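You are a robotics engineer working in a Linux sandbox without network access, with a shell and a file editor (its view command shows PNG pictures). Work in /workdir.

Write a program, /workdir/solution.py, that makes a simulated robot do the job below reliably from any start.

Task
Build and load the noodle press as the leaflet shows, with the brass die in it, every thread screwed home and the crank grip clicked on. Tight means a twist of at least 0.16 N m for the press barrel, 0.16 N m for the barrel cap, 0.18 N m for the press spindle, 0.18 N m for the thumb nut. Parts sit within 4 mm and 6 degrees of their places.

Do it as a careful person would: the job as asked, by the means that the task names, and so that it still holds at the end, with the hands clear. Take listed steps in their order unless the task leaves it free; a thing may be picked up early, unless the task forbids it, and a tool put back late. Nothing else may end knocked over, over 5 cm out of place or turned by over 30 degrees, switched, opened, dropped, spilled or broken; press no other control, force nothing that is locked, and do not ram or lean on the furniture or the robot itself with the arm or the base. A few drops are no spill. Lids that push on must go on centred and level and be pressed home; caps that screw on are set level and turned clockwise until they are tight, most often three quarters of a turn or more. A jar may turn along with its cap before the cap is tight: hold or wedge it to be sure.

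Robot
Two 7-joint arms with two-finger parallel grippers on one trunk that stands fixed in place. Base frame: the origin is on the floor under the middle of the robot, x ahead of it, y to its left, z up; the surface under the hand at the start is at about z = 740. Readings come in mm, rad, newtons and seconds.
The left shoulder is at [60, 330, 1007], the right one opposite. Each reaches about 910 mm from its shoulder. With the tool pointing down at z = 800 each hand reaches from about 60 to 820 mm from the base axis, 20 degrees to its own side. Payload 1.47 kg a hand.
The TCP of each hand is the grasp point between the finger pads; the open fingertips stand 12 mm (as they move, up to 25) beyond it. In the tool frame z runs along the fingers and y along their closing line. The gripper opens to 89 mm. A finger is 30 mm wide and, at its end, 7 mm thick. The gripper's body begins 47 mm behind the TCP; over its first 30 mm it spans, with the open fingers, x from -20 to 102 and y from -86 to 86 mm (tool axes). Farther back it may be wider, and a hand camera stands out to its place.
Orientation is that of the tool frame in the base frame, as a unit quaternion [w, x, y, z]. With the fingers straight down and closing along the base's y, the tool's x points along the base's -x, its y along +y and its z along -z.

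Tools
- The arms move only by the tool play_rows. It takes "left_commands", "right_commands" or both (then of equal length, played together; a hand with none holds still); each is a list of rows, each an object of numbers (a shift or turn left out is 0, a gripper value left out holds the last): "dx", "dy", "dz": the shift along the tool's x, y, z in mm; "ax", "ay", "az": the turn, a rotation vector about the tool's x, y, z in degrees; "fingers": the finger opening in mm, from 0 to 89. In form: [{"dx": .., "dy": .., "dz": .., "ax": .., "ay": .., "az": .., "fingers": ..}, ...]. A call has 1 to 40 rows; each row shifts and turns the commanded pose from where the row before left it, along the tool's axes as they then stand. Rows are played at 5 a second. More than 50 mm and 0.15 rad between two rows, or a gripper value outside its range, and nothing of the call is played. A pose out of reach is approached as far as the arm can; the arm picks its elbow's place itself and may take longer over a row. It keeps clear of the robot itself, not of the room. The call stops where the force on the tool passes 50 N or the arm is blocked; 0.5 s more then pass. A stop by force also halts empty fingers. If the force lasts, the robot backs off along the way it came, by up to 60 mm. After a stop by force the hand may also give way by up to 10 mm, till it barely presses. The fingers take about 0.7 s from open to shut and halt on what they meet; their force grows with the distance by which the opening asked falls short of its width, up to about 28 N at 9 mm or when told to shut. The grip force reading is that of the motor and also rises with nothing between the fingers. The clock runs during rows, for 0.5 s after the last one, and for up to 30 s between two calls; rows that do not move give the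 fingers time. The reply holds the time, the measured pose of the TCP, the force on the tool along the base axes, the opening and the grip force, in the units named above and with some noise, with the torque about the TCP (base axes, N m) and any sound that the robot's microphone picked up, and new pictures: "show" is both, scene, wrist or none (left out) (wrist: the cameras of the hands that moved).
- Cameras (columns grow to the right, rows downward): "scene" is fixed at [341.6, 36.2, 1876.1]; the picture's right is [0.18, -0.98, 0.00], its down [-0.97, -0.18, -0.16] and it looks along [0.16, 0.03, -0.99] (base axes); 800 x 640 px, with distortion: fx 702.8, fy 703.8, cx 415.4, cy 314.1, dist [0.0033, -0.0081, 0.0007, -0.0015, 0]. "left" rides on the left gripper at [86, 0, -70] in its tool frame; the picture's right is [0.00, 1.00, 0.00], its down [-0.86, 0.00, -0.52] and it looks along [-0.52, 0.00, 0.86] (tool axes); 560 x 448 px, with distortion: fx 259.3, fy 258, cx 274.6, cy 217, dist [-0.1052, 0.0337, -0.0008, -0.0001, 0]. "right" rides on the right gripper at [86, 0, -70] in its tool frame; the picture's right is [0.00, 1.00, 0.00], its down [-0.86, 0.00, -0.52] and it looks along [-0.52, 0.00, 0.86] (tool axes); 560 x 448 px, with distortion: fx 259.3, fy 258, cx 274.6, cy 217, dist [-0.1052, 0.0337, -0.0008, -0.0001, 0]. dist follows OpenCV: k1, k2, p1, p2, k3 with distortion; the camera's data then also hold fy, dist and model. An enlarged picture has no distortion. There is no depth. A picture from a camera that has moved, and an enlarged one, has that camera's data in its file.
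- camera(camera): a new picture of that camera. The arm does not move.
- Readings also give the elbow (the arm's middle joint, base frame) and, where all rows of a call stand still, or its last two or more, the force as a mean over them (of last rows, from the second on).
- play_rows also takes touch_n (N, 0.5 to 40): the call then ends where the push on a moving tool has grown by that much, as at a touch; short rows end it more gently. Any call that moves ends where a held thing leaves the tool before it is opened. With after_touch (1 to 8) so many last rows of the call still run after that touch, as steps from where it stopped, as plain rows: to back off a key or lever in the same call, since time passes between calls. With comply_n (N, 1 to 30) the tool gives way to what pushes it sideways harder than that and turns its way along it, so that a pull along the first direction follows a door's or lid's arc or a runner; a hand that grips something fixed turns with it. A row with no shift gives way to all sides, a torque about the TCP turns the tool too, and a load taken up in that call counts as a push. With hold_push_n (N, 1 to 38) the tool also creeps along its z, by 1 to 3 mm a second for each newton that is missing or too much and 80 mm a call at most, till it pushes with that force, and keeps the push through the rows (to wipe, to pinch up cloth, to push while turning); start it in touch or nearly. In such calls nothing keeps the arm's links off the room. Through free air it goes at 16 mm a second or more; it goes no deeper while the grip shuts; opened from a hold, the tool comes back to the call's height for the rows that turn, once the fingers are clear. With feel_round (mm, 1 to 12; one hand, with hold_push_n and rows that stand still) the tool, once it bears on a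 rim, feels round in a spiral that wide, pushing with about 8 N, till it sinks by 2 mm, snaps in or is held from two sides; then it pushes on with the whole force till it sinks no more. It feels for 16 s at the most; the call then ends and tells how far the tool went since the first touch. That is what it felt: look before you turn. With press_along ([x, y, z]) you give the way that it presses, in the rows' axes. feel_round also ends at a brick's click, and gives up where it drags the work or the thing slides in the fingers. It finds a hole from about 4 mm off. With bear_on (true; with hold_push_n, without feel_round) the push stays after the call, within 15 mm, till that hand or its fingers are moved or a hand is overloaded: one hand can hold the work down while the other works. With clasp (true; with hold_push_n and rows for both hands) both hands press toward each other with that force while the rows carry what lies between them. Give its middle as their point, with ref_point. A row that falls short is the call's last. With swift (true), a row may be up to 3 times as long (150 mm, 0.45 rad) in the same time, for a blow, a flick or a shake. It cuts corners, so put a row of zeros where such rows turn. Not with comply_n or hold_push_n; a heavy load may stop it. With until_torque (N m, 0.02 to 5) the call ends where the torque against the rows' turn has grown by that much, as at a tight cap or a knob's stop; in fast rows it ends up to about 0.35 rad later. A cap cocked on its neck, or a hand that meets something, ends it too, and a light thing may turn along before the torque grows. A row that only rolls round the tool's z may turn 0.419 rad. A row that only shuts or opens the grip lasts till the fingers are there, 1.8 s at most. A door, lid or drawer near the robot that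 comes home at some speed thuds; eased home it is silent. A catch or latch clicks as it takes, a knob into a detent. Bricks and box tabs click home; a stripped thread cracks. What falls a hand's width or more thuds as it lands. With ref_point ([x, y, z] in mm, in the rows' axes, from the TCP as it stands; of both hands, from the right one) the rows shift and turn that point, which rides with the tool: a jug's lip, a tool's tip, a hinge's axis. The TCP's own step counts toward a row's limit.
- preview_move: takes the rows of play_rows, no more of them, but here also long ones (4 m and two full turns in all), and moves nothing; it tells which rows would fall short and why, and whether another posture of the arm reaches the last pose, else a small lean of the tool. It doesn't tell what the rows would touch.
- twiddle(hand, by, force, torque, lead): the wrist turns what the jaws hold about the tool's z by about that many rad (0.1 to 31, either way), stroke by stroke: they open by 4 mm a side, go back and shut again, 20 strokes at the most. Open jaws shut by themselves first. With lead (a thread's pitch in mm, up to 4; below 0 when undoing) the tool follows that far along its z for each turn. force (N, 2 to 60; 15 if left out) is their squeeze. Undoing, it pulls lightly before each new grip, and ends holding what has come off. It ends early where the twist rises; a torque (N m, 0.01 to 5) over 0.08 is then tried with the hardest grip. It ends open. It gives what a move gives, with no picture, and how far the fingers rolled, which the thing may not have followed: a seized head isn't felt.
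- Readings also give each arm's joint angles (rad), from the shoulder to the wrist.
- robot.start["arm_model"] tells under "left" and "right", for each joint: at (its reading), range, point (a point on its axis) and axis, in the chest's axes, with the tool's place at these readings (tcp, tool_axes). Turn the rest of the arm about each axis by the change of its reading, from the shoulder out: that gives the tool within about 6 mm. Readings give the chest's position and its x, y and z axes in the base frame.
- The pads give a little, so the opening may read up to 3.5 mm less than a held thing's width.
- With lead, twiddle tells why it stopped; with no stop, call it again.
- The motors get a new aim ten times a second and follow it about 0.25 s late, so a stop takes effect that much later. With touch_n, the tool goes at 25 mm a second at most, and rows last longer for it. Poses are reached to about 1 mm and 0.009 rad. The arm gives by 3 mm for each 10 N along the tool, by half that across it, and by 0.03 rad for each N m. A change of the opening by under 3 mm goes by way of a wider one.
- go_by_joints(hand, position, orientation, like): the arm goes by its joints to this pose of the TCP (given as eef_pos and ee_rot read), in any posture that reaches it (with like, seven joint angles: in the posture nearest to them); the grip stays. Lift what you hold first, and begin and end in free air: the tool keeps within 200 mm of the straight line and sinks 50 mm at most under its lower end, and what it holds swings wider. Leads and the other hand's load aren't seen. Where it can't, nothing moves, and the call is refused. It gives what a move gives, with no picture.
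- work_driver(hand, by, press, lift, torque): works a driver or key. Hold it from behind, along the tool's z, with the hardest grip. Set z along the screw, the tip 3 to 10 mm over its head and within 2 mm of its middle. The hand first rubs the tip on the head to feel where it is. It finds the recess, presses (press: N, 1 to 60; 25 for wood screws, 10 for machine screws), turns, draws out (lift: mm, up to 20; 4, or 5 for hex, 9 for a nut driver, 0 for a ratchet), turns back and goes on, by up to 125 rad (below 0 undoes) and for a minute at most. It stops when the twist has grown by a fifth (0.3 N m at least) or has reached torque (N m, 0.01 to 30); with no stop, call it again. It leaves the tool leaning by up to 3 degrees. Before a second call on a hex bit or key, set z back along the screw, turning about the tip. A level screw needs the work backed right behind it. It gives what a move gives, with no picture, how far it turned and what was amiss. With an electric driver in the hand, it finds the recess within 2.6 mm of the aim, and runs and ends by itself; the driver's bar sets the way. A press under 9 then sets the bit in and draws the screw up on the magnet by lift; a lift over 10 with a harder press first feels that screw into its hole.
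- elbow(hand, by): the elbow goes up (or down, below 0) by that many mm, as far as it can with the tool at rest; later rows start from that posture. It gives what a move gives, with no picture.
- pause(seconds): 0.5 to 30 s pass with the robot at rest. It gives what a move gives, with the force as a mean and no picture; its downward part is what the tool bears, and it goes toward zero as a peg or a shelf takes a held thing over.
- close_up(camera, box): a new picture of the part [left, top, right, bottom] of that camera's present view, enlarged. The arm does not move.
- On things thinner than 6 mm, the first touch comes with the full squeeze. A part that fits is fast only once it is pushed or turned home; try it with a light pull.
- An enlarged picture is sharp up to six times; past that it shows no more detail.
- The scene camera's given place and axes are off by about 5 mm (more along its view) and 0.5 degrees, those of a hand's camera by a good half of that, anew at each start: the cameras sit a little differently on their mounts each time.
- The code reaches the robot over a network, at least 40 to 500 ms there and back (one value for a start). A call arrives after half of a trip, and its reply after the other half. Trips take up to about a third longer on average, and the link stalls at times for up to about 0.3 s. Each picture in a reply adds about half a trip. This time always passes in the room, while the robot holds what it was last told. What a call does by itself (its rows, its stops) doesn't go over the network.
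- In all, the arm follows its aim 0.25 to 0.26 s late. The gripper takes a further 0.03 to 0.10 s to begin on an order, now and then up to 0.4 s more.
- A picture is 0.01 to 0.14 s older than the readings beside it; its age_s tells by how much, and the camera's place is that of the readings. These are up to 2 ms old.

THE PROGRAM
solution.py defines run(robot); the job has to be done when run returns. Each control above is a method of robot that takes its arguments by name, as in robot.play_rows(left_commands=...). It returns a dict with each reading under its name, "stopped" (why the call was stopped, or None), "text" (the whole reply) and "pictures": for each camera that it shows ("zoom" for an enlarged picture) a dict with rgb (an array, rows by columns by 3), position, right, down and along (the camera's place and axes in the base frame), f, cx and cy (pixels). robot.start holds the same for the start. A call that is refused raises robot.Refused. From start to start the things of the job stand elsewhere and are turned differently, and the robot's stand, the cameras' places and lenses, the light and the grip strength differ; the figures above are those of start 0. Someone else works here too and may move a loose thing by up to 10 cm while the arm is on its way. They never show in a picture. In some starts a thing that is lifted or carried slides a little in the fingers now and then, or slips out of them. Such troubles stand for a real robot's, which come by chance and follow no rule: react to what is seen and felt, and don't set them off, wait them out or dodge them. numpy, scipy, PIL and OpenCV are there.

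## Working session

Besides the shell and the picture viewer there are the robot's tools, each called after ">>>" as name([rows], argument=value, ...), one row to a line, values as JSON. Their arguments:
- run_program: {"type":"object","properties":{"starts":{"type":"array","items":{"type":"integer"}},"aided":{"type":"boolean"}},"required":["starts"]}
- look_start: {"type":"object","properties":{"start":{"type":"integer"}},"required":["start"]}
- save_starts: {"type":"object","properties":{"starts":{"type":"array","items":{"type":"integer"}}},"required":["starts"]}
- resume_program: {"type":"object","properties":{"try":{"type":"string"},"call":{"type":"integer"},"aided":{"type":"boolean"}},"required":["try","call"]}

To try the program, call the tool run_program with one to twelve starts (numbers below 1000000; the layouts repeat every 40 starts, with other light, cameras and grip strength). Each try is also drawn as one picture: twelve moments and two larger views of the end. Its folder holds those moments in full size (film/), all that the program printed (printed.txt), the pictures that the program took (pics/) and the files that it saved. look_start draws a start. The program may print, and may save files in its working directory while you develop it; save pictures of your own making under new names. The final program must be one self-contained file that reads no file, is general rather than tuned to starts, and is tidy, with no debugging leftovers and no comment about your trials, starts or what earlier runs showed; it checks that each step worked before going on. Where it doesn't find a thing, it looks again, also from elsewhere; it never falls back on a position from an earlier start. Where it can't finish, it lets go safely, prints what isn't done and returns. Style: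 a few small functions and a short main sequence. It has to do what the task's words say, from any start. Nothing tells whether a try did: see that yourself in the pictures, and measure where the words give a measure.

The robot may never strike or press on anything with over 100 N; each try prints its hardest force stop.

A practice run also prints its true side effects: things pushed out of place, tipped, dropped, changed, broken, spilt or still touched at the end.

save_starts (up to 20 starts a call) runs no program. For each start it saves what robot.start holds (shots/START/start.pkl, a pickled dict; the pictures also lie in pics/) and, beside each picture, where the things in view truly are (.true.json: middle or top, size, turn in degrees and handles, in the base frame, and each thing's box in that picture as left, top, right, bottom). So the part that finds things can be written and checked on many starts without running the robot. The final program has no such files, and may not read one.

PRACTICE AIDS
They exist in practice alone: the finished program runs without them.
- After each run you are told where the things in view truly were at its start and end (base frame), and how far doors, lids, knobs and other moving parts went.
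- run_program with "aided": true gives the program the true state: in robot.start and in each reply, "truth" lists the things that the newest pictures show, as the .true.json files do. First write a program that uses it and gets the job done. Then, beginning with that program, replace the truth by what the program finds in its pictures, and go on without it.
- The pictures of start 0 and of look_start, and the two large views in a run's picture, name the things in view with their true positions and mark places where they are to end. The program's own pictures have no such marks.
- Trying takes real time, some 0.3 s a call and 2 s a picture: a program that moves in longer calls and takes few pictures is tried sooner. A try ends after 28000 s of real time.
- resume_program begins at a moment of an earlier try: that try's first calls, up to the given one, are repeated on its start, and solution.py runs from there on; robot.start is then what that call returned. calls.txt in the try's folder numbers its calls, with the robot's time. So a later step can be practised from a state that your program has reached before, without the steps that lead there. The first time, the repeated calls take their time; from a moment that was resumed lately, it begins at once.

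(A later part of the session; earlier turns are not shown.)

```bash
cd /workdir; cat src/f_bench.py; cat dev/shim.py dev/x2.py
```

```text
# ---------------------------------------------------------------- knowing the table

FAR = 740                       # the leaflet and the starch stand beyond this x
ALL_ROUND = range(0, 360, 15)
SURE = {"stand": 0.5, "rack": 0.55, CRANK: 0.55, BARREL: 0.62}      # scores that need no second look


def rests(name, fallen=False):
    """The ways in which a thing stands on the table, or may lie there after a fall, as poses at x = y = 0."""
    turns = [(yaw, 0) for yaw in {"stand": (-8, 0, 8), "rack": ALL_ROUND, CRANK: ALL_ROUND}.get(name, (0,))]
    if fallen:
        rolls = {CRANK: (100, -100), BARREL: (95,), PISTON: (90, 128), CAP: (90, 148)}.get(name, (90,))
        turns += [(0, 180), *itertools.product(ALL_ROUND, rolls)]
    return [resting(SHAPES[name], frame(yaw=yaw, roll=roll), (0, 0, TABLE)) for yaw, roll in turns]


def tidied(name, pose):
    """A measured pose in its plain form: exactly upright if it is nearly so, else tipped about its own y."""
    centre = middle(SHAPES[name])
    axis = pose[:3, 2] * (-1 if name in REVERSIBLE and slant(pose) > 90 else 1)
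    tipped = np.degrees(np.arccos(np.clip(axis[2], -1, 1)))
    if name == CRANK and tipped > 3:
        return pose
    turn = frame(apply(pose, centre), heading(pose[:3, 0] if name == CRANK else axis), tipped * (tipped > 3))
    pose = turn @ frame(-centre)
    if tipped <= 3 and abs(pose[2, 3] - TABLE) < 2.5:
        pose[2, 3] = TABLE
    return pose


def footprint(name, pose):
    return cv2.convexHull(np.float32(apply(pose, points_of(SHAPES[name]))[:, :2]))


def collide(one, other):
    """Whether two footprints share much of their room."""
    return cv2.intersectConvexConvex(one, other)[0] > 0.3 * min(cv2.contourArea(one), cv2.contourArea(other))


class Bench:
    """The arms, and where everything on the table is."""

    def __init__(self, robot):
        self.robot, self.arms = robot, [Arm(robot, side) for side in ("left", "right")]
        self.poses = {}
        self.offset = np.zeros(3)   # the correction of the fixed camera's place
        self.fitted = []            # the parts that are in their places
        self.racked = set(IN_RACK)  # the parts that still stand in the rack
        self.busy = None            # the part that is being handled
        self.turned = 0.0           # by how many rad it has been screwed
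        x, y = np.meshgrid(*[np.arange(*span, Plan.CELL) for span in Plan.AREA.T])
        self.tall = np.uint8(x > FAR)               # where something tall may stand
        self.slopes = np.where(y > -200, 2.2, 100)  # the leaflet, on the left, leans back

    def shape(self, names):
        return [piece for name in names if name in self.poses for piece in moved(SHAPES[name], self.poses[name])]

    def looks(self, name):
        """A thing's shape, with what stands in it."""
        inside = [moved(SHAPES[part], IN_RACK[part]) for part in self.racked if name == "rack"]
        return SHAPES[name] + [piece for shape in inside for piece in shape if piece[1][:, 2].max() > 30]

    def relief(self, target=None):
        """The height map of the table, in which a hand may come close to the target, or reach into the bowl."""
        tall = cv2.dilate(self.tall, round_brush(5))
        tall = np.float32(tall * np.minimum(TABLE + self.slopes * Plan.CELL * np.cumsum(tall, axis=1), 1020))
        walls = moved(WALLS, self.poses.get("stand", np.eye(4)))
        return Relief(self.shape(set(self.poses) - {target}) + walls, tall, self.shape({target} - {BOWL}))

    def nearest(self, place):
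        return min(self.arms, key=lambda arm: length(arm.shoulder - place))

    def at_press(self):
        return min(self.arms, key=lambda arm: length(arm.tool[:3, 3] - arm.stand[:3, 3]))

    def steer(self, arm, goal):
        """Takes an arm to a stance by a free way."""
        way = route(arm, self.relief(), arm.unwound(goal), arm.opening, arm.load.points() if arm.load else NOTHING)
        if way is None:
            raise Trouble(f"the {arm.side} arm has no free way")
        arm.move(*way)
        arm.lift_elbow()

    def untwist(self, arm):
        """Gives a wound-up arm its usual posture again, where its upper arm is upright and the hand swings least."""
        if arm.stalls or abs(arm.joints[2]) > 75:
            if arm.stalls < 2:
                self.steer(arm, arm.poised(arm.stance, 490))
            arm.unfold(arm.poised(arm.stance, 400))

    def park(self, arm):
        if not arm.is_parked():
            arm.rise(TABLE + 200)
            self.untwist(arm)
            self.steer(arm, arm.parking)

    def travel(self, arm, goal):
        """Takes an arm to a stance, with the other arm parked."""
        self.park(next(other for other in self.arms if other is not arm))
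        if arm.is_parked() and length(goal - arm.parking) > 10:
            arm.unfold(arm.poised(goal))
        self.untwist(arm)
        self.steer(arm, goal)

    def face(self, arm, place, point, turn):
        """Brings a point of the tool to a place; the hand stays farther off, or leans over, as much as it must."""
        relief, bearing = self.relief(), arm.bearing(place)
        concessions = itertools.product(range(0, 300, 20), range(0, 45, 4))
        for back, lean in sorted(concessions, key=lambda by: by[0] + 6 * by[1]):
            tool = tools(holding(np.add(point, back * UP), np.zeros(3), (turn, 0, 0)))
            stance = arm.unwound(stance_of(frame(place, bearing, -lean) @ tool))
            if arm.strain(stance[None]) < 0.96 and relief.clear(arm.body(stance[None], arm.opening)):
                self.travel(arm, stance)
                return arm.play([{}])
        raise Trouble(f"the {arm.side} hand can't get a view")

    def overviews(self):
        """Views of the table: first the fixed camera's, then those of the hands from several sides."""
        for arm in self.arms:
            self.park(arm)
        picture = self.robot.camera(camera="scene")["pictures"]["scene"]
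        view = View(picture, screen=[piece for arm in self.arms for piece in arm.shape()])
        view.pose[:3, 3] += self.offset
        yield view
        for x, y, z, yaw in ((180, 470, 1150, 120), (470, 380, 1130, -125), (480, 200, 1150, 0)):
            for arm in self.arms:
                self.travel(arm, np.array([x, y * arm.sign, z, yaw * arm.sign, 0, 0]))
                yield arm.view()

    def survey(self, wanted):
        """Finds these things, which stand on the table, from as many views as it takes."""
        fixed = {name: pose for name, pose in self.poses.items() if name not in {*wanted, *self.racked}}
        sightings = []
        for view in self.overviews():
            plan = Plan(view, self.shape(self.fitted))
            for name in wanted:
                sightings += [(score, name, pose) for score, pose in plan.search(self.looks(name), rests(name))]
            poses, doubt = dict(fixed), False
            for score, name, pose in sorted(sightings, key=first, reverse=True):
                taken = any(collide(footprint(name, pose), footprint(*thing)) for thing in poses.items())
                if score > 0.45 and name not in poses and not taken:
                    poses[name], doubt = pose, doubt or score < SURE.get(name, 0.65)
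            self.learn(poses)
            self.tall &= plan.blocked(self.shape(self.poses))
            if set(wanted) <= set(poses) and not doubt:
                return
        if not set(wanted) <= set(self.poses):
            raise Trouble("not found: " + ", ".join(set(wanted) - set(self.poses)))

    def learn(self, poses):
        self.poses.update(poses)
        if "rack" in poses:
            self.poses.update({name: poses["rack"] @ IN_RACK[name] for name in self.racked})

    def standing(self):
        """The loose things that stand on the table."""
        return [name for name, pose in self.poses.items() if abs(pose[2, 3] - TABLE) < 0.5 and slant(pose) < 1]

    def update(self, view):
        """Corrects the places of the loose things that a view shows well."""
        plan = Plan(view)
        matches = {name: plan.slide(self.looks(name), self.poses[name], 22) for name in self.standing()}
        self.learn({name: pose for name, (score, pose) in matches.items() if score > SURE.get(name, 0.65) - 0.1})

    def is_open(self, place):
        """Whether a place is on the table, and not where the leaflet or the starch is."""
        x, y, _ = place - self.poses["stand"][:3, 3]
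        cell = (place[:2] - Plan.AREA[0]) / Plan.CELL
        return x > -305 and abs(y) < 605 and not map_coordinates(self.tall, cell[::-1, None], order=0, cval=1)[0]

    def perch(self, view, shape, pose):
        """Moves a sighting on the table along its line of sight, onto what it would lie on."""
        place = apply(pose, middle(shape))
        ray = view.pose[:3, 3] - place
        shifts = np.arange(340, -1, -4)[:, None] * ray / ray[2]
        below = Relief.read(Relief.drawn(self.shape(self.poses)), place + shifts)
        return frame(shifts[np.argmax(below >= TABLE + shifts[:, 2])]) @ pose

    def inspect(self, name, pose):
        """Looks at a part that is roughly at this pose from three sides: (quality, pose)."""
        shape, views = SHAPES[name], []
        place = apply(pose, middle(shape))
        arm, reach = self.nearest(place), length(points_of(shape) - middle(shape)).max() + 25
        arm.fingers(89)
        for turn in (-105, 0, 105):
            self.face(arm, place, (-30, 0, 150), turn)
            views.append(arm.view(ring(reach, *place[[2, 0, 1]])))
        others = [frame(place - apply(rest, middle(shape))) @ rest for rest in rests(name, fallen=True)]
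        return locate(views, name, [pose] + others)

    def sightings(self, name, guesses):
        """Rough poses at which a part may lie: those on the open table, the guesses, those on other things."""
        shape, known = SHAPES[name], [piece for piece in self.shape(self.poses) if piece[0] != "wood"]
        for view in self.overviews():
            for hidden in (known, ()):
                matches = best_of(Plan(view, hidden).search(shape, rests(name, fallen=True)), 8)
                yield from [self.perch(view, shape, pose) for score, pose in matches
                            if score > 0.45 and self.is_open(apply(pose, middle(shape)))][:4]
                yield from guesses

    def find(self, name, guesses):
        """Searches for a part that may lie anywhere and anyhow, and returns its pose."""
        centre, tried, best = middle(SHAPES[name]), [], (0.0, None)
        twins = [points.mean(0) for colour, points in self.shape(self.poses) if colour in dict(SHAPES[name])]
        for pose in self.sightings(name, guesses):
            if all(length(apply(pose, centre) - place) > 25 for place in tried):
                tried.append(apply(pose, centre))
                quality, pose = self.inspect(name, pose)
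                place = apply(pose, centre)
                if self.is_open(place) and all(length(place - twin) > 5 for twin in twins):
                    best = max(best, (quality, pose), key=first)
                if best[0] > 0.42:
                    break
        if best[0] < 0.34:
            raise Trouble(f"the {name} is nowhere to be seen")
        return tidied(name, best[1])

    def calibrate(self, arm):
        """Works out the hand camera's true pose and the stand's from several views of the stand's screws."""
        stand, sightings = self.poses["stand"], []
        for turn, *point in ((-125, -30, 70, 230), (-60, -20, -70, 170), (0, -40, 0, 230), (60, -20, 70, 170),
                             (125, -30, -70, 230)):
            self.face(arm, stand[:3, 3], point, turn)
            view = arm.view()
            plan = Plan(view)
            _, board = plan.slide(SHAPES["stand"], stand, 25)
            for screw in SCREWS:
                score, rough = plan.slide(screw, board, 12)
                quality, pose = refine([view], screw, rough, (2, 2, 0, 0, 0, 0))
                if score > 0.2 and quality > 0.5:
                    sightings.append((view, middle(screw), view.pixels(apply(pose, middle(screw)))))

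        def misses(guess):
            found = [guess[:6] * np.repeat([0.02, 0.2], 3)]
            for view, point, pixel in sightings:
                view.pose = view.given @ twist(guess[:6])
                place = apply(stand @ frame((*guess[6:8], 0), guess[8]), point)
                found.append((view.pixels(place) - pixel) * length(place - view.pose[:3, 3]) / view.picture["f"])
            return np.concatenate(found)

        fit = least_squares(misses, np.zeros(9), loss="soft_l1", f_scale=0.3)
        if len(sightings) < 9 or np.median(abs(fit.fun)) > 0.5:
            raise Trouble(f"the {arm.side} camera did not see the stand well")
        arm.mount = twist(fit.x[:6])
        arm.stand = stand @ frame((*fit.x[6:8], 0), fit.x[8])
        shift = (arm.stand - stand)[:3, 3]
        self.offset += shift
        self.poses = {name: frame(shift) @ pose for name, pose in self.poses.items()} | {"stand": arm.stand}


# ================================================================ DEV SHIM
import pickle, time, traceback, builtins, random
np.set_printoptions(precision=1, suppress=True, linewidth=200)
TRACE = open('trace.txt', 'w')
def print(*a, **k): builtins.print(*a, file=TRACE, flush=True)
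LIMIT = [2700]; COUNT = {}; LASTJ = {}; import os; print(os.getcwd())
LOG = []; JOINTS = []; TRUTH = {}; NOW = [0.0]; EVENTS = []; ARMS = []; ROBOT = []; T0 = time.time()
class Proxy:
    def __init__(self, robot):
        self._r = robot; self.start = robot.start; self.Refused = robot.Refused; self.n = 0
        self._truth(robot.start)
    def _truth(self, r):
        for t in r.get('truth', []) or []:
            TRUTH[t['name']] = t
    def __getattr__(self, name):
        f = getattr(self._r, name)
        def call(**k):
            if time.time() - T0 > LIMIT[0] and not (name == 'camera' and k.get('camera') == 'scene'): raise RuntimeError('dev time limit')
            r = f(**k); self.n += 1
            self._truth(r); NOW[0] = r.get('time', NOW[0])
            COUNT[name] = COUNT.get(name, 0) + 1
            if name not in ('camera', 'close_up'):
                extra = [l for l in r['text'].split('\n') if l and (not l.startswith(('left', 'right', 'time', 'chest', 'truth', 'stops so far')) or 'reach' in l)]
                for sd in ('left', 'right'):
                    if sd + '_joint angles' in r: JOINTS.append(list(r[sd + '_joint angles']) + [r[sd + '_elbow'][1]]); LASTJ[sd] = np.array(r[sd + '_joint angles'])
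                if extra and name != 'elbow':
                    side = 'left' if 'left_commands' in k or k.get('hand') == 'left' else 'right'
                    txt = ' | '.join(e[:150] for e in extra).replace('the force on the tool changed by as much as was asked', 'TOUCH').replace('; the commanded pose is now the measured one', '')
                    print(f'   [{self.n} t{NOW[0]:.0f}]', name[:7], *[f'{a}={b}' for a, b in k.items() if a in ('touch_n', 'feel_round', 'by', 'hold_push_n')], r[side + '_eef_pos'], 'F', r[side + '_ft_force'], r[side + '_opening'], txt)
            return r
        return call
_View_init = View.__init__
def _init(self, picture, *a, **k):
    _View_init(self, picture, *a, **k); self.index = len(LOG)
    LOG.append(dict(view=self, t=NOW[0], truth=dict(TRUTH), arms=[(a.side, a.tool.copy(), a.opening, a.load and (a.load.name, a.load.pose.copy())) for a in ARMS], by=[f.name for f in traceback.extract_stack()[-8:-1]],
                    poses={k: v.copy() for k, v in BENCH[0].poses.items()} if BENCH else {}))
View.__init__ = _init
BENCH = []
_Arm_init = Arm.__init__
def _ainit(self, *a):
    _Arm_init(self, *a); ARMS.append(self)
Arm.__init__ = _ainit
def dump(extra=None):
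    out = []
    for l in LOG:
        v = l['view']
        out.append({**{k: x for k, x in l.items() if k != 'view'}, 'picture': v.picture, 'mount': np.linalg.inv(v.given) @ v.pose,
                    'screen': v.screen, 'table': v.table})
    pickle.dump(dict(views=out, extra=extra), open('log.pkl', 'wb'))
def tstr(name):
    t = TRUTH.get(name)
    return t and f"T{[int(x) for x in t['centre']]} yaw{t['yaw']:.0f} tilt{t['tilt']} z{[int(x) for x in t['foot_top_z']]}"
def name_of(shape): return next((n for n in SHAPES if SHAPES[n] is shape), DOUGH if shape[0][0] == 'shade' else CRANK)
START = int(os.getcwd().split('start')[-1])
_refine = refine
def refine(views, shape, pose, spans, pivot=None):
    q, found = _refine(views, shape, pose, spans, pivot)
    by = [f.name for f in traceback.extract_stack()[:-1]]
    if 'calibrate' not in by and 'locate' not in by:
        name = name_of(shape)
        LOG[-1].update(name=name, shape=shape, pose=pose, spans=spans, pivot=pivot, found=found, q=q)
        pv = frame(pose[:3, 3]) if pivot is None else pivot
        ch = np.array(list(row(pv, found @ np.linalg.inv(pose) @ pv).values()))[np.flatnonzero(spans)]
        print(f' see#{len(LOG)-1} t{NOW[0]:.0f} {by[-2]} {name} q{q:.2f} mid{apply(found, middle(SHAPES[name]))} yaw{heading(found[:3, 0]):.0f} change{ch}', tstr(name))
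    return q, found
_locate = locate
def locate(views, name, starts):
    t = time.time(); q, found = _locate(views, name, starts); shape = SHAPES[name]
    LOG[-1].update(locate=(name, [v.index for v in views], starts[0], q, found))
    print(f' locate#{len(LOG)-1} t{NOW[0]:.0f} {name} q{q:.2f} from{apply(starts[0], middle(shape)).round()} mid{apply(found, middle(shape))} slant{slant(found):.0f} ({time.time()-t:.0f}s)', tstr(name))
    return q, found
def traced(f):
    def g(*a, **k):
        arm = next((x for x in a if isinstance(x, Arm)), None)
        print(f'{f.__name__} t{NOW[0]:.0f} r{time.time() - T0:.0f} #{ROBOT[0].n}', *[x for x in a if isinstance(x, str)], *((arm.side, arm.stance.round()) if arm else ()))
        r = f(*a, **k)
        if f.__name__ == 'insert': print('  inserted', r, apply(arm.tool, arm.load.pose[:3, 3]), 'aim', a[1][:3, 3], 'J', LASTJ[arm.side])
        if f.__name__ == 'take': print('  took', r.side, r.stance.round(), r.opening, 'J', LASTJ[r.side])
        return r
    return g
for _n in ('take', 'insert', 'screw', 'push_bowl', 'recover', 'click', 'set_down', 'look_for', 'true_crank', 'snug', 'push'):
    if _n in globals(): globals()[_n] = traced(globals()[_n])
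_Trouble_init = Trouble.__init__
def _tinit(self, text):
    _Trouble_init(self, text); EVENTS.append(f't{NOW[0]:.0f} {text}'); print('!!', text)
Trouble.__init__ = _tinit
_calibrate = Bench.calibrate
def _cal(self, arm):
    _calibrate(self, arm); t = TRUTH.get('dough saucer')
    print('calibrated', arm.side, arm.stand[:3, 3], 'saucer says', t and np.add(t['centre'][:2], (25, 230)), 'offset', self.offset)
Bench.calibrate = _cal
ENDZ = {"slotted die": 762, "coarse die": 762, "catch bowl": 783, "fine die": 852, "press barrel": 898, "rice dough": 888, "press piston": 932, "barrel cap": 952.5, "press spindle": 1001, "press crank": 1047, "thumb nut": 1048, "crank grip": 1061}
def verdict(bench):
    bad = []
    for n, z in ENDZ.items():
        t = TRUTH.get(n)
        if not t or n not in STEPS: continue
        want = apply(bench.poses['stand'], (0, STEPS[n].aside + {CRANK: -34, GRIP: -70}.get(n, 0), 0)); want[2] = z
        e = np.array(t['centre']) - want
        if length(e) > 3.5 or 4 < t['tilt'] < 176: bad.append(f"{n.split()[-1]}{e.round().astype(int)}t{t['tilt']}")
    return ('BAD ' + ' '.join(bad[:3]) + f' ({len(bad)})' if bad else 'GOOD') + f" crank yaw {TRUTH.get(CRANK, {}).get('yaw')}"
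_untwist = Bench.untwist
def _unt(self, arm):
    if arm.stalls or abs(arm.joints[2]) > 75: print('UNTWIST', arm.side, arm.joints.round(), arm.stance.round())
    _untwist(self, arm)
Bench.untwist = _unt
_Bench_init = Bench.__init__
def _binit(self, robot):
    _Bench_init(self, robot); BENCH.append(self)
Bench.__init__ = _binit
_run = run
def drive(robot, main=None):
    robot = Proxy(robot); ROBOT.append(robot); end = 'ran'
    try: main(Bench(robot)) if main else _run(robot)
    except Exception as e:
        print(traceback.format_exc()); end = repr(e)[:80]
    bench = BENCH[0]
    robot.camera(camera='scene')
    print('JOINTS', np.min(JOINTS, 0), np.max(JOINTS, 0), COUNT)
    line = f"{end} t{NOW[0]:.0f} r{time.time() - T0:.0f} events {len(EVENTS)} " + (verdict(bench) if 'stand' in bench.poses else '')
    print('END', line); builtins.print(line)
    dump(bench.poses)
def run(robot): LIMIT[0] = 3600; drive(robot)
```

```bash
cd /workdir; cat src/h_work.py
```

```text
# ---------------------------------------------------------------- handling parts

def measure(bench, arm, shape, pose, spans, pivot=None):
    """Fits a shape to a close-up of where it is thought to be; None if it isn't seen there."""
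    points = apply(pose, points_of(shape))
    above = [piece for piece in bench.shape(["stand"]) if piece[1][:, 2].min() > points[:, 2].max() + 20]
    quality, found = refine([arm.view(points, above)], shape, pose, spans, pivot)
    return found if quality > 0.28 else None


def reach_down(arm, stance, hold):
    """Lowers the open fingers round a part, in the plane of their pads."""
    closing = tools(stance)[:3, 1]
    way = UP - closing[2] * closing
    way = np.append(way / way[2], (0, 0, 0))
    arm.settle(stance + min(arm.stance[2] - stance[2], 80) * way, tolerance=0.8)
    if arm.move(stance + 2 * way, step=4, touch_n=5):
        raise Trouble(f"the fingers met something beside the {hold.name}")
    arm.settle(stance, (0, 0, fingertip(hold.width)))


def grasp(arm, hold):
    arm.fingers(0)
    if abs(arm.opening - hold.width) > 4:
        arm.fingers(hold.width + SLACK)
        raise Trouble(f"the fingers missed the {hold.name}")


def take(bench, name, spot=None):
    """Picks a part up in a way that suits its place, or that spot on the table; returns the arm."""
    bench.busy, bench.turned = name, 0.0
    for first_look in (True, False):
        choice = choose(bench, name, spot)
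        if choice is None:
            raise Trouble(f"the {name} is out of the hands' reach")
        _, pick, hold = choice
        arm = pick.arm
        arm.fingers(hold.width + SLACK)
        bench.travel(arm, pick.hover)
        if first_look:
            arm.play([{}])
            bench.update(arm.view())
    arm.settle(pick.hover, tolerance=1)
    known = bench.poses[name]
    pose = measure(bench, arm, SHAPES[name], known, (10, 10, 0, 0, 0, 8 * (name == CRANK or slant(known) > 30)))
    if pose is None:
        raise Trouble(f"the {name} is not where it was")
    stance = arm.unwound(stance_of(pose @ np.linalg.inv(known) @ tools(pick.stance)))
    reach_down(arm, stance, hold)
    grasp(arm, hold)
    miss = list(row(arm.tool, tools(stance)).values()) * np.array([1, 0, 1, 0, 1, 0])
    arm.load = Hold(name, twist(miss) @ hold.pose, hold.width)
    del bench.poses[name]
    bench.racked.discard(name)
    arm.move(raised(stance, 10), step=4)
    arm.move(raised(stance, pick.hover[2] - stance[2]), step=20)
    return arm


def check_load(bench, arm):
    """Looks whether the part has slid down in the fingers, and if so takes that into account."""
    known = arm.tool @ arm.load.pose
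    pose = measure(bench, arm, SHAPES[arm.load.name], frame(-3 * UP) @ known, (0, 0, 6, 0, 0, 0))
    if pose is not None and pose[2, 3] < known[2, 3] - 2.5:
        arm.load.pose = np.linalg.inv(arm.tool) @ pose


def lower(arm, depth):
    """Lowers the load slowly, by this much or until it bears on something."""
    return arm.move(raised(arm.stance, -depth), step=1, touch_n=4)


def insert(arm, pose, step):
    """Lowers the load through the mouth of its place to a pose, feeling for it if need be; tells whether it got there."""
    foot, depth = arm.load.pose[:3, 3], step.rim - step.rest

    def shortfall():
        return apply(arm.tool, foot)[2] - pose[2, 3]

    arm.settle(raised(arm.unwound(arm.load.stance(pose)), depth + 3), foot)
    lower(arm, depth + 4.5)
    if shortfall() > step.leeway:
        arm.play([{}] * 3, hold_push_n=8, feel_round=4, press_along=(-arm.tool[2, :3]).tolist())
        lower(arm, max(shortfall() + 1.5, 0))
    return shortfall() < max(step.leeway, depth / 4, 1.5)


def let_go(bench, arm):
    hold, arm.load = arm.load, None
    bench.poses[hold.name] = tidied(hold.name, arm.tool @ hold.pose)
    arm.fingers(hold.width + SLACK - 2)


def withdraw(bench, arm, name, height=TABLE):
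    """Lifts the open fingers clear of a part, and to a height at least."""
    arm.move(raised(arm.stance, 10), step=5)
    arm.rise(max(height, points_of(bench.shape([name]))[:, 2].max() + 20 + fingertip(arm.opening)))


def carry(bench, arm, spot=None):
    """Carries the load over its place, or over a spot on the table; returns the approach."""
    place = place_approach(bench, arm, bench.relief(), arm.load, spot)
    if place is None:
        raise Trouble(f"the {arm.load.name} can't be put down as it is held")
    bench.travel(arm, place.hover)
    arm.settle(place.hover, tolerance=1)
    return place


def set_down(bench, arm, spot):
    """Sets the load down on the table; one that doesn't stand at once is looked at again."""
    name, place = arm.load.name, carry(bench, arm, spot)
    arm.move(raised(place.stance, 12), step=10)
    lower(arm, 18)
    let_go(bench, arm)
    withdraw(bench, arm, name, place.hover[2])
    bench.poses[name] = resting(SHAPES[name], bench.poses[name], (*spot[:2], TABLE))
    if slant(bench.poses[name]) > 1 or abs(place.stance[4]) > 40:
        look_for(bench, name)


def set_aside(bench, name):
    choices = [(choose(bench, name, spot), spot) for spot in spare_spots(bench, name)]
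    options = [(choice[0] + 2 * rank, spot) for rank, (choice, spot) in enumerate(choices) if choice]
    if not options:
        bench.busy = name
        raise Trouble(f"the {name} can't be set aside")
    _, spot = min(options, key=first)
    set_down(bench, take(bench, name, spot), spot)


def make_room(bench, name, margin=0):
    """Sets aside what hinders the fitting of a part; a part that has fallen over is stood up."""
    for _ in range(3):
        hindrances = [] if name in bench.fitted else in_the_way(bench, name, margin)
        if not hindrances:
            return
        for other in hindrances:
            set_aside(bench, other)


def click(arm):
    """Presses the grip home; tells whether it was heard to snap on, or else resists a light pull."""
    arm.move(raised(arm.stance, -8), step=1, touch_n=10)
    return "snap" in str(arm.heard) or arm.move(raised(arm.stance, 4), step=0.4, touch_n=2.5)


def put(bench, arm):
    """Brings the load into its place and lets it go there."""
    name, step = arm.load.name, STEPS[arm.load.name]
    place = carry(bench, arm)
    pose = tools(raised(place.stance, -2)) @ arm.load.pose
    if name == GRIP:
        find_crank(bench, arm, 8, SHAPES[CRANK][-5:])
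        pose[:2, 3], arm.heard = seat(bench, arm, name, 0)[:2, 3], []
    for _ in range(3):
        check_load(bench, arm)
        if slide_in(arm, pose) if name == BOWL else insert(arm, pose, step):
            break
        arm.settle(place.hover, tolerance=1)
    else:
        raise Trouble(f"the {name} does not go in")
    if name == GRIP and not click(arm):
        raise Trouble("the grip did not click on")
    let_go(bench, arm)
    bench.fitted.append(name)
    if name == BOWL:
        arm.move(arm.unwound(stance_of(arm.tool @ frame((0, 0, -45)))), step=5)
    elif abs(place.stance[4]) > 3 or not step.lead:
        withdraw(bench, arm, name, place.hover[2])


def slide_in(arm, entry):
    """Sets the bowl down under the bridge, as far in as the hand goes; tells whether it got there."""
    foot = arm.load.pose[:3, 3]
    outside = arm.unwound(arm.load.stance(frame(2 * UP) @ entry))
    inside = outside + (*80 * arm.stand[:3, 0], 0, 0, 0)
    arm.settle(outside, foot)
    if arm.move(inside, step=4, touch_n=4):
        arm.move(outside, step=10)
        return False
    arm.settle(raised(inside, -8), foot)
    lower(arm, 14)
    return True


# ---------------------------------------------------------------- making parts fast

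def push(bench, direction, distance):
    """Pushes the bowl toward the pins with the shut fingers, from this far off; tells whether it came up to them."""
    tip, relief, ways = (0, 0, fingertip(0)), bench.relief(), []
    for arm, side in itertools.product(bench.arms, (-1, 1)):
        start = apply(arm.stand @ frame(yaw=direction), (-distance, 0, 26))
        ways.append(approach(arm, relief, holding(tip, start, (direction + 90 * side, 0, -30 * side)), [0], 60))
    if direction and not any(ways):
        return False
    way = handiest(ways, "the bowl")
    arm, line = way.arm, way.arm.stand @ frame(yaw=direction)
    arm.fingers(0)
    bench.travel(arm, way.hover)
    arm.settle(way.stance)
    met = arm.move(way.stance + (*(distance - 45) * line[:3, 0], 0, 0, 0), step=1.2, touch_n=2.5)
    reached = apply(np.linalg.inv(line) @ arm.tool, tip)[0]
    arm.move(way.stance, way.hover, step=15)
    return met and reached > -62


def push_bowl(bench):
    """Pushes the bowl straight in, then slantwise from either side, which centres it between the pins."""
    if not push(bench, 0, 105):
        raise Trouble("the bowl did not come up against the pins")
    bench.poses[BOWL] = bench.poses["stand"]
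    for direction in (-22, 22):
        push(bench, direction, 75)


def grasp_fitted(bench, name):
    """Shuts an upright hand on a part that sits on the press; returns the arm."""
    hold, pose = holds(name)[0], bench.poses[name]
    arm = next((arm for arm in bench.arms if length((arm.tool @ hold.pose - pose)[:3, 3]) < 8), None)
    if arm is None:
        relief, height = bench.relief(name), pose[2, 3] - BOARD
        ways = [best_approach(arm, relief, hold, alike(name, seat(bench, arm, name, height))) for arm in bench.arms]
        way = handiest(ways, f"the {name}")
        arm = way.arm
        arm.fingers(hold.width + SLACK)
        bench.travel(arm, way.hover)
        reach_down(arm, way.stance, hold)
    grasp(arm, hold)
    return arm


def turn(bench, arm, step, angle):
    """Turns the part in the fingers by up to this many rad, and opens them; tells whether it is tight."""
    why = ""
    while abs(angle) > 0.5 and not why:
        reply = bench.robot.twiddle(hand=arm.side, by=float(np.clip(angle, -30, 30)), force=20, torque=step.torque,
                                    lead=float(np.copysign(step.lead, angle)))
        arm.note(reply, anew=True)
        rolled = np.copysign(float(re.search(r"fingers rolled: (\S+)", reply["text"])[1]), angle)
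        bench.turned, angle = bench.turned + rolled, angle - rolled
        why = reply["stopped"] or ("no headway" if abs(rolled) < 0.5 else "")
    if arm.opening < step.width + 5:
        arm.fingers(step.width + SLACK)
    arm.unwind()
    return "torque asked" in why


def snug(arm, step):
    """Eases the spindle right up to its stop: any play that is left would turn the crank out of line."""
    arm.fingers(0)
    arm.move(*between(arm.stance, arm.stance - (0, 0, 0, 16, 0, 0), 1, turn=2), until_torque=0.4)
    arm.fingers(step.width + SLACK)


def true_crank(bench):
    """Swings the crank into line with the board by closing the fingers on either side of its pin."""
    relief, ways = bench.relief(CRANK), []
    for arm, side, tilt in itertools.product(bench.arms, (-90, 90), (0, -15, 15)):
        pin = apply(seat(bench, arm, CRANK, STEPS[CRANK].seat) @ PIN, 12 * UP)
        stance = holding((0, 0, fingertip(10)), pin, (heading(arm.stand[:3, 0]) + side, tilt, 0))
        ways.append(approach(arm, relief, stance, [70], 45))
    way = handiest(ways, "the crank's pin")
    arm = way.arm
    arm.fingers(70)
    bench.travel(arm, way.hover)
    arm.settle(way.hover)
    if not arm.move(way.stance, step=4, touch_n=4):
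        arm.settle(way.stance)
        arm.play([{"fingers": float(opening)} for opening in (50, 42, 34, 26, 18, 10, 10, 10)])
        arm.fingers(40)
    arm.move(way.hover, step=15)


def screw(bench, name):
    """Turns a part until it is tight; one that binds early is undone again."""
    step, arm, tight = STEPS[name], grasp_fitted(bench, name), False
    needed = 2 * np.pi * (step.rest - step.seat) / step.lead
    if name == NUT and bench.turned < needed - 3:       # the crank wanders until the nut is nearly home
        tight = turn(bench, arm, step, needed - 4 - bench.turned)
        if not tight:
            withdraw(bench, arm, name)
            true_crank(bench)
            bench.poses[name] = seat(bench, arm, name, step.seat + 0.5)
            arm = grasp_fitted(bench, name)
    tight = tight or turn(bench, arm, step, 1.5 * needed + 6)
    if tight and bench.turned < 0.5 * needed:
        turn(bench, arm, step, -bench.turned - 1)
        tight = False
    if tight and name in (SPINDLE, NUT):
        snug(arm, step)
    withdraw(bench, arm, name)
    if not tight:
        raise Trouble(f"the {name} did not get tight")


def find_crank(bench, arm, span, shape=SHAPES[CRANK]):
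    """Measures which way the fitted crank points."""
    found = measure(bench, arm, shape, bench.poses[CRANK], (1, 1, 0, 0, 0, span))
    if found is not None:
        bench.poses[CRANK] = found


def check_crank(bench):
    """Measures which way the clamped crank points; one that went a little too far round is swung back."""
    arm = bench.at_press()
    find_crank(bench, arm, 30)
    aim = seat(bench, arm, CRANK, STEPS[CRANK].seat)
    if 2 < heading(aim[:3, 0]) - heading(bench.poses[CRANK][:3, 0]) < 12:
        true_crank(bench)
        bench.poses[CRANK] = aim


def is_home(bench, name):
    """Looks straight down on a part's place and tells whether the part sits there."""
    shape, arm = SHAPES[name], bench.at_press()
    pose = seat(bench, arm, name, STEPS[name].seat)
    bench.face(arm, apply(pose, 2 * middle(shape)[2] * UP), (86, 0, 100), 0)
    bench.poses[name] = pose
    if name == DOUGH:       # in the barrel's shade it has no colour, but it hides the brass die
        shape, die = [("shade", points) for _, points in shape], apply(pose, ring(10, 0))
        _, green, blue = np.median(arm.view(die).colours(die), 0)
        if blue < 0.3 * green + 3:
            return False
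    found = measure(bench, arm, shape, pose, (5, 5, 0, 0, 0, 6 * (name == CRANK)))
    return found is not None and length((found - pose)[:2, 3]) < {DOUGH: 6, BOWL: 4.5}.get(name, 3.5)


def fit(bench, name):
    """Brings a part into its place, makes it fast and checks it."""
    make_room(bench, name)
    if name not in bench.fitted:
        put(bench, take(bench, name))
    bench.busy = name
    if name == BOWL:
        push_bowl(bench)
    elif STEPS[name].lead:
        screw(bench, name)
    if not is_home(bench, name):
        raise Trouble(f"the {name} does not sit right")
    if name == NUT:
        check_crank(bench)


# ---------------------------------------------------------------- when things go wrong

def look_for(bench, name):
    """Finds a part anew; if it is due and lies in its place, it counts as put there."""
    step, arm = STEPS[name], bench.arms[0]
    bench.fitted = [other for other in bench.fitted if other != name]
    bench.racked.discard(name)
    due = list(STEPS).index(name) == len(bench.fitted)
    if due and name in (DOUGH, PISTON) and is_home(bench, name):
        return bench.fitted.append(name)
    bench.poses.pop(name, None)
    home = [seat(bench, arm, name, step.seat)] if due else []
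    bench.poses[name] = pose = bench.find(name, home)
    if due and name not in (CRANK, GRIP) and slant(pose) < 5:
        x, y, z = (pose - home[0])[:3, 3]
        near = -40 < x < 5 and abs(y) < 8 if name == BOWL else np.hypot(x, y) < 2.5
        if near and -2.5 < z < step.rest - step.seat + 2.5:
            bench.fitted.append(name)


def free_hands(bench):
    """Sets down what the hands carry, and lets go of what they only grip."""
    for arm in bench.arms:
        if arm.load:
            relief = bench.relief()
            spots = [spot + height * UP for height in (0, 5, 12) for spot in spare_spots(bench, arm.load.name)]
            spot = next((spot for spot in spots if place_approach(bench, arm, relief, arm.load, spot)), None)
            if spot is None:
                raise Trouble(f"there is no room for the {arm.load.name}")
            set_down(bench, arm, spot)
        elif arm.squeeze > 10:
            arm.fingers(arm.opening + SLACK)


def recover(bench):
    """Frees the hands and finds out where things are now."""
    free_hands(bench)
    if bench.busy not in bench.fitted:
        bench.poses.pop(bench.busy, None)
        bench.racked.discard(bench.busy)
    bench.survey(bench.standing())
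    if bench.busy and not (bench.busy == BOWL and BOWL in bench.fitted):
        look_for(bench, bench.busy)


def persist(bench, action, *names, tries=6):
    """Does something; after a mishap it looks again and has another go."""
    for left in reversed(range(tries)):
        try:
            if left < tries - 1:
                recover(bench)
            action(bench, *names)
            bench.busy = None
            return
        except (Trouble, bench.robot.Refused) as trouble:
            if not left:
                raise
            print(f"Trying again, because {trouble}.")


# ---------------------------------------------------------------- the job

def get_ready(bench):
    """Parks the arms, finds everything and calibrates the hands' cameras."""
    for arm in bench.arms:
        arm.rise(TABLE + 300)
        arm.unfold(arm.poised(arm.shoulder + (1, 0, 0)))
        arm.move(arm.parking)
    bench.survey([name for name in SHAPES if name not in IN_RACK])
    for arm in bench.arms:
        bench.calibrate(arm)


def look_ahead(bench, names):
    """Makes room for these parts now: what stands behind the press is hard to reach once it is tall."""
    for name in names:
        behind = name not in IN_RACK and bench.poses[name][0, 3] > bench.poses["stand"][0, 3]
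        make_room(bench, name, margin=12 * behind)


def stand_back(bench):
    free_hands(bench)
    for arm in bench.arms:
        bench.park(arm)


def run(robot):
    bench, to_do = Bench(robot), list(STEPS)
    try:
        persist(bench, get_ready)
        while to_do:
            if to_do[0] == BARREL:
                persist(bench, look_ahead, to_do[1:])
            persist(bench, fit, to_do[0])
            to_do.pop(0)
        print("The press is built and loaded.")
    except (Trouble, robot.Refused) as trouble:
        print(f"Stopped, because {trouble}. Not done: {', '.join(to_do)}.")
    try:
        stand_back(bench)
    except (Trouble, robot.Refused) as trouble:
        print(f"The hands are not clear, because {trouble}.")
```

```bash
cd /workdir; cat src/e_plan.py src/g_grasp.py src/b_shapes.py
```

```text
# ---------------------------------------------------------------- finding room

TRAVEL_GAP = 16                 # the room kept on the way
GAPS = (12, 8, 5, 2)            # the room that is tried for beside the hand at work
SLACK = 12                      # by how much the fingers are opened wider than a part


class Relief:
    """A height map of a shape and of `walls`, which are heights in the cells of a Plan."""
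    CORNER, SIZE, CELL = np.array([0, -900]), (900, 620), 2.0

    def __init__(self, shape, walls, target=()):
        onto = np.c_[np.eye(2) * Plan.CELL, Plan.AREA[0] - self.CORNER] / self.CELL
        heights = np.maximum(self.drawn(shape), cv2.warpAffine(walls, onto, self.SIZE[::-1], flags=cv2.INTER_NEAREST))
        own = cv2.erode(self.drawn(target), None)
        self.maps = {gap: np.maximum(cv2.dilate(heights, round_brush(round(gap / self.CELL))), own) for gap in GAPS}
        brush = round_brush(round(TRAVEL_GAP / self.CELL))
        self.maps[TRAVEL_GAP] = cv2.dilate(heights, brush) + TRAVEL_GAP

    @classmethod
    def drawn(cls, shape):
        heights = np.full(cls.SIZE, TABLE, np.float32)
        for _, points in sorted(shape, key=lambda piece: piece[1][:, 2].max()):
            hull = cv2.convexHull(np.int32(np.round((points[:, :2] - cls.CORNER) / cls.CELL)))
            cv2.fillConvexPoly(heights, hull, float(points[:, 2].max()))
        return heights

    @classmethod
    def read(cls, heights, points):
        columns, rows = np.int32((points[:, :2] - cls.CORNER) / cls.CELL + 0.5).T
        return heights[np.clip(rows, 0, cls.SIZE[0] - 1), np.clip(columns, 0, cls.SIZE[1] - 1)]

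    def clear(self, points, gap=TRAVEL_GAP):
        return bool((points[:, 2] > self.read(self.maps[gap], points)).all())


@dataclass
class Approach:
    """A stance at work, the stance above it from which the arm may travel, and how poor they are."""
    cost: float
    arm: Arm
    stance: np.ndarray
    hover: np.ndarray


def cost(option):
    return option.cost


def approach(arm, relief, stance, openings, least, load=NOTHING):
    """Rates going straight down to a stance, from at least `least` above it; None if it can't be done."""
    stance = arm.unwound(stance)
    if abs(stance[4]) > 66 or abs(stance[5]) > 35 or arm.strain(np.array([stance, raised(stance, least)])) > 1:
        return None
    if not relief.clear(arm.body(stance[None], min(openings)), GAPS[-1]):
        return None
    hovers = (raised(stance, least + extra) for extra in (0, 20, 40, 70, 100, 140, 190))
    hover = next((h for h in hovers if relief.clear(arm.body(h[None], max(openings), load))), None)
    if hover is None or arm.strain(hover[None]) > 1:
        return None
    points = arm.body(between(hover, stance, 25), max(openings))
    gap = next((gap for gap in GAPS if relief.clear(points, gap)), None)
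    if gap is None:
        return None
    return Approach(60 / gap + 0.4 * abs(stance[4]) + 1.5 * abs(stance[5]) + 0.03 * (hover[2] - stance[2])
                    + 0.03 * abs(stance[3] - arm.bearing(stance)) + 40 * max(0, arm.strain(hover[None]) - 0.9),
                    arm, stance, hover)


def handiest(ways, what):
    """The best of those approaches that can be made, with a preference for an arm that is near."""
    if not any(ways):
        raise Trouble(f"{what} is out of the hands' reach")
    return min(filter(None, ways), key=lambda way: way.cost + 0.03 * length(way.hover - way.arm.stance))


def route(arm, relief, goal, opening, load=NOTHING, start=None):
    """The shortest chain of straight legs to the goal that is free and in reach; None if there is none."""
    start = arm.stance if start is None else start
    stops = [start, goal]
    for end, height, inward in itertools.product((start, goal), (0, 50, 120, 200, 300), (0, 0.25)):
        stop = raised(end, height)
        stop[:2] += inward * (arm.shoulder[:2] - end[:2])
        stops.append(stop)
    for bearing, distance, z in itertools.product((-40, -10, 25), (380, 500), (950, 1120)):
        place = apply(frame(arm.shoulder, bearing * arm.sign), (distance, 0, 0))
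        stops.append(np.array([*place[:2], z, *(start[3:] + goal[3:]) / 2]))

    def effort(a, b):
        return max(length((stops[a] - stops[b])[:3]), 4 * length((stops[a] - stops[b])[3:])) + 60 * (a != b)

    def free(a, b):
        way = between(stops[a], stops[b], 22)
        if a == 0 and not length((stops[b] - start)[[0, 1, 3, 4, 5]]):
            way = way[-1:]      # straight up is always a way out
        return arm.strain(way) <= max(1, arm.strain(start[None]) + 0.01) and all(
            relief.clear(arm.body(part, opening, load)) for part in np.array_split(way, len(way) // 8 + 1))

    queue, reached = [(0.0, 0.0, [0])], set()
    while queue:
        _, spent, path = heapq.heappop(queue)
        if path[-1] in reached or len(path) > 1 and not free(*path[-2:]):
            continue
        if path[-1] == 1:
            return [stops[i] for i in path[1:]]
        reached.add(path[-1])
        for i in set(range(len(stops))) - reached:
            total = spent + effort(path[-1], i)
            heapq.heappush(queue, (total + effort(i, 1), total, path + [i]))
    return None


# ---------------------------------------------------------------- choosing grasps

ENTRY = frame((-105, 0, 16))    # from here the bowl is carried in under the bridge


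@dataclass
class Hold:
    """A way to hold a part: its pose in the tool's frame, its width between the fingers, and how poor it is."""
    name: str
    pose: np.ndarray
    width: float
    cost: float = 0.0

    def points(self):
        return apply(self.pose, points_of(SHAPES[self.name])[::4])

    def stance(self, pose):
        """The stance that has the part at this pose."""
        return stance_of(pose @ np.linalg.inv(self.pose))


def hold_at(name, width, point, place, angles, poorness=0.0):
    """The hold that has a point of the tool at a place on the upright part."""
    return Hold(name, np.linalg.inv(tools(holding(point, place, angles))), width, poorness)


def pinches(name, place, width, yaws, poorness=0.0):
    """Holds from above on a round piece of a part, with the fingertips down to `place`."""
    for tilt, yaw in itertools.product((0, 15, -15, 30, 45), yaws):
        back = np.clip(0.3 * tilt, -8, 8)
        rise = (15 - abs(back)) * np.sin(np.radians(abs(tilt)))
        yield hold_at(name, width, (-back, 0, fingertip(width)), place + rise * UP, (yaw, tilt, 0), poorness)


def holds(name, makeshift=False):
    """The ways to hold a part for fitting it; with `makeshift` also those that will do for moving it."""
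    step, yaws = STEPS[name], (0, 180) if name == CRANK else (0,)
    if name == BOWL:
        return [hold_at(name, step.width, (0, 0, 1), (-51.5, 0, 46), angles) for angles in ((-90, 0, 13), (90, 0, -13))]
    found = list(pinches(name, step.bite * UP, step.width, yaws))
    if makeshift:
        found += pinches(name, (step.bite + 3.5) * UP, step.width, yaws, poorness=15)
        width = WAISTS[name][0] if name in WAISTS else step.width
        if name == CRANK:
            yaws = range(0, 360, 30)
            found += pinches(name, PIN[:3, 3] + 6 * UP, width, yaws, poorness=10)
        tilts, bites = (*range(-135, -20, 15), *range(60, 170, 15)), ((0, 7), (0, 2), (12, 3), (-12, 3))
        for tilt, yaw, (back, depth) in itertools.product(tilts, yaws, bites):
            point = (back, 0, fingertip(width) - depth)
            found.append(hold_at(name, width, point, waist(name), (yaw, tilt, 0), 20 - depth + 4 * abs(back)))
    return found


def alike(name, pose):
    """The poses of a part that can't be told from this one."""
    ends = [pose]
    if name in REVERSIBLE and slant(pose) > 45:
        ends.append(flipped(name, pose))
    return [end @ frame(yaw=turn) for end in ends for turn in ((0,) if name == CRANK else ALL_ROUND)]


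def landings(hold, spot):
    """The poses in which a held part can be let go at a spot: upright, or as nearly as the hand can turn it.

    To turn a part right over, the hand has to stay a little above the table."""
    tilt = round(np.degrees(np.arctan2(hold.pose[0, 2], -hold.pose[2, 2])))
    limits = [(-65, 65, 0), (-65, 65, 10), (-65, 65, 45)] if abs(tilt) > 105 else [(-45, 45, 0), (-45, 62, 0)]
    for left, height in {(tilt - np.clip(tilt, least, most), height) for least, most, height in limits}:
        tipped = twist((0, 0, 0, *(-left * hold.pose[1, :3])))
        yield from (resting(SHAPES[hold.name], frame(yaw=yaw) @ tipped, spot + height * UP) for yaw in ALL_ROUND)


def best_approach(arm, relief, hold, poses, lift=0.0):
    """The best approach that has a held part at one of these poses.

    It starts at least `lift` above, and with the fingertips well over the part's top."""
    openings, load, options = (hold.width + 4, hold.width + SLACK), hold.points(), []
    tips = list(itertools.product((-15, 15), (-15, 15), [fingertip(hold.width)]))
    for pose in poses:
        tool = pose @ np.linalg.inv(hold.pose)
        least = max(lift, apply(tool, load)[:, 2].max() + 19 - apply(tool, tips)[:, 2].min())
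        option = approach(arm, relief, stance_of(tool), openings, least, load) if tool[2, 2] < -0.4 else None
        if option:
            option.cost += 3 * slant(pose) + 0.01 * pose[2, 3]
            options.append(option)
    return min(options, key=cost, default=None)


def seat(bench, arm, name, height):
    """A part's pose over its place, with its foot at a height over the board."""
    if name == GRIP:
        return frame((*(bench.poses[CRANK] @ PIN)[:2, 3], BOARD + height))
    return arm.stand @ frame((0, STEPS[name].aside, height), -90 if name == CRANK else 0)


def place_approach(bench, arm, relief, hold, spot=None):
    """The approach to a part's place on the press, or else to a spot on the table."""
    step = STEPS[hold.name]
    if spot is not None:
        return best_approach(arm, relief, hold, landings(hold, spot))
    if hold.name == BOWL:
        entry = arm.stand @ ENTRY
        free = relief.clear(apply(entry, np.vstack([ring(radius, 0) for radius in (10, 25, 40)])), GAPS[0])
        return best_approach(arm, relief, hold, [entry]) if free else None
    poses = alike(hold.name, seat(bench, arm, hold.name, step.rest + 2))
    return best_approach(arm, relief, hold, poses, step.rim - step.rest + 15)


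def choose(bench, name, spot=None):
    """The best (cost, approach, hold) for taking a part such that it can then be put down; None if there is none."""
    relief, pose, options = bench.relief(name), bench.poses[name], []
    if slant(pose) > 1 and spot is None and name != SPINDLE:
        return None
    for hold, arm in itertools.product(holds(name, spot is not None or slant(pose) > 1), bench.arms):
        pick = best_approach(arm, relief, hold, alike(name, pose))
        place = pick and place_approach(bench, arm, relief, hold, spot)
        if place:
            options.append((hold.cost + pick.cost + place.cost, pick, hold))
    return min(options, key=first, default=None)


def spare_spots(bench, name):
    """Free spots on the table for a part, the roomiest and handiest first."""
    taken = bench.shape(set(bench.poses) - {name})
    if BOWL not in bench.fitted:
        taken += moved(block("", (-280, 0), (-70, 70), (0, 1)), bench.poses["stand"])
    room = Relief.CELL * cv2.distanceTransform(np.uint8(Relief.drawn(taken) == TABLE), cv2.DIST_L2, 5)
    front = max(280, int(bench.poses["stand"][0, 3]) - 250)
    spots = np.array(list(itertools.product(range(front, 660, 30), range(-450, 451, 30), [TABLE])))
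    spare = Relief.read(room, spots) - length((points_of(SHAPES[name]) - middle(SHAPES[name]))[:, :2]).max()
    order = np.argsort(0.1 * np.hypot(spots[:, 0] - 380, spots[:, 1]) - np.minimum(spare, 70))
    return spots[order][spare[order] > 15][:48:6]


def in_the_way(bench, name, margin):
    """The parts that must be set aside so that this one can be fitted in its turn; it may be itself.

    The fitting has to work too if the part stands farther off by `margin`."""
    order, future = list(STEPS), copy.copy(bench)
    future.poses = dict(bench.poses)
    for done in order[:order.index(name)]:
        if done not in bench.fitted:
            future.poses[done] = seat(future, bench.arms[0], done, STEPS[done].seat)
    poses = future.poses

    def works(without):
        future.poses = {thing: poses[thing] for thing in poses if thing not in without}
        for shift in {(margin, margin, 0), (margin, -margin, 0)}:
            future.poses[name] = frame(shift) @ poses[name]
            if choose(future, name) is None:
                return False
        return True

    others = set(order[order.index(name) + 1:]) - {SPINDLE}
    if works(()):
        return []
    if not works(others):
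        return [name]
    for other in sorted(others):
        if works(others - {other}):
            others.remove(other)
    return sorted(others)


# ---------------------------------------------------------------- the things

SHAPES = {
    "slotted die": drum("grey", 26, 0, 14, "slotted", 0.5),
    "coarse die": drum("black", 26, 0, 14, bevel=0.5),
    "fine die": drum("brass", 26, 0, 14, bevel=0.5),
    "catch bowl": [("blue", np.vstack([ring(32, 0), ring(47, 20), ring(52.5, 46)]))]
                  + disc("grey", 50.5, 46),
    "press barrel": drum("mirror", 34.5, 0, 17, "steel") + drum("mirror", 26.7, 17, 105, "steel")[1:]
                    + disc("steel", 24.5, 105.1),
    "rice dough": drum("grey", 22.5, 0, 58, "plain", 3),
    "press piston": drum("red", 23.5, 0, 11, bevel=0.5) + drum("red", 8, 11, 31, bevel=0.5)[1:],
    "barrel cap": drum("mirror", 30.5, 0, 16.3, "grey", 0.5) + drum("grey", 12, 16.3, 28)[1:]
                  + disc("hole", 6.35, 28.1) + disc("mirror", 27, -0.1),
    "press spindle": drum("brass", 12.6, 61.5, 79.5) + drum("steel", 6, 0, 61.5)
                     + drum("steel", 5.2, 79.5, 88.5)[1:] + drum("steel", 3.9, 88.5, 106.5, bevel=0.7)[1:],
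    "press crank": block("red", (10, 63), (-7, 7), (2, 10)) + drum("red", 11, 0, 12)
                   + disc("hole", 5.5, 12.1) + drum("red", 9, 0, 12, x=70)
                   + drum("steel", 4, 12, 39, bevel=1.2, x=70)[1:],
    "thumb nut": drum("brass", 14.7, 5, 15, bevel=0.3) + drum("brass", 7.5, 0, 5)[:2]
                 + disc("hole", 4.2, 15.1) + disc("hole", 4, -0.1),
    "crank grip": [("beech", np.vstack([ring(8.8, 0), ring(11.4, 14), ring(11.4, 30), ring(8, 42)]))]
                  + disc("beech", 8, 42) + disc("beech", 8.8, 0) + disc("hole", 4.5, -0.1),
    "saucer": drum("green", 46, 0, 14),
    "rack": block("wood", (-70, 70), (-25, 25), (0, 30)),
    "stand": block("wood", (-68, 68), (-148, 148), (-20, 0))
             + [("grey", np.vstack([ring(36, 85), ring(12, 85, y=69), ring(12, 85, y=-69)]))]
             + disc("mirror", 30, 92) + disc("mirror", 7, 95, y=69) + disc("mirror", 7, 95, y=-69)
             + disc("mirror", 4, 45, 45, 36) + disc("mirror", 4, 45, 45, -36),
}
SCREWS = [disc("grey", 4.65, 1.4, x, y) for x in (-56, 56) for y in (-136, 136)]
IN_RACK = {"press spindle": frame((44.6, 0, 6)), "crank grip": frame((-40.5, 0, 30))}
BOWL, BARREL, DOUGH, PISTON = "catch bowl", "press barrel", "rice dough", "press piston"
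CAP, SPINDLE, CRANK, NUT, GRIP = "barrel cap", "press spindle", "press crank", "thumb nut", "crank grip"
REVERSIBLE = ("slotted die", "coarse die", "fine die", DOUGH)     # alike at both ends
WALLS = block("wall", (-700, 700), (800, 1100), (0, 900))       # beside the table, in the stand's frame
PIN = frame((70, 0, 12))        # the grip's place on the crank
# Where a part that lies on its side is held: the width there and the place, if that isn't its middle.
WAISTS = {PISTON: (47, (0, 0, 5.5)), CAP: (61.5, (0, 0, 8)), SPINDLE: (26, (0, 0, 70)), CRANK: (8, (70, 0, 30)),
          NUT: (29, (0, 0, 10))}


def waist(name):
    return np.array(WAISTS[name][1], float) if name in WAISTS else middle(SHAPES[name])


def flipped(name, pose):
    """The pose with the part turned end over end about its waist."""
    return pose @ frame(2 * waist(name)[2] * UP, roll=180)


@dataclass(frozen=True)
class Step:
    """How a part goes in. `rim`, `rest` and `seat` are heights of its foot over the stand's board."""
    width: float                # between the fingers
    bite: float                 # the fingertips' height over its foot
    rim: float                  # where it reaches the mouth of its place
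    rest: float                 # where it is let go
    seat: float                 # where it is home
    aside: float = 0.0          # its place along the board
    leeway: float = 2.5         # by how much it may stop short and yet not be caught on the mouth
    lead: float = 0.0           # its thread's pitch
    torque: float = 0.0


STEPS = {
    "slotted die": Step(52, 4.5, 0, -4.5, -5, aside=115, leeway=1),
    "coarse die": Step(52, 4.5, 0, -4.5, -5, aside=-115, leeway=1),
    "catch bowl": Step(7, 22, 5, 0, 0),
    "fine die": Step(52, 4.5, 92, 87, 85),
    "press barrel": Step(53.5, 75, 99, 90, 85, lead=3, torque=0.35),
    "rice dough": Step(44.5, 42, 190, 152, 99),
    "press piston": Step(16, 19, 190, 174, 157),
    "barrel cap": Step(61.5, 4, 190, 183, 178, lead=3, torque=0.35),
    "press spindle": Step(26, 63, 206, 200, 188, lead=4, torque=0.32),
    "press crank": Step(22, 2.5, 295, 268, 268),
    "thumb nut": Step(29, 3.5, 295, 288, 280, lead=1.25, torque=0.3),
    "crank grip": Step(22.5, 20, 307, 280, 280),
}
```

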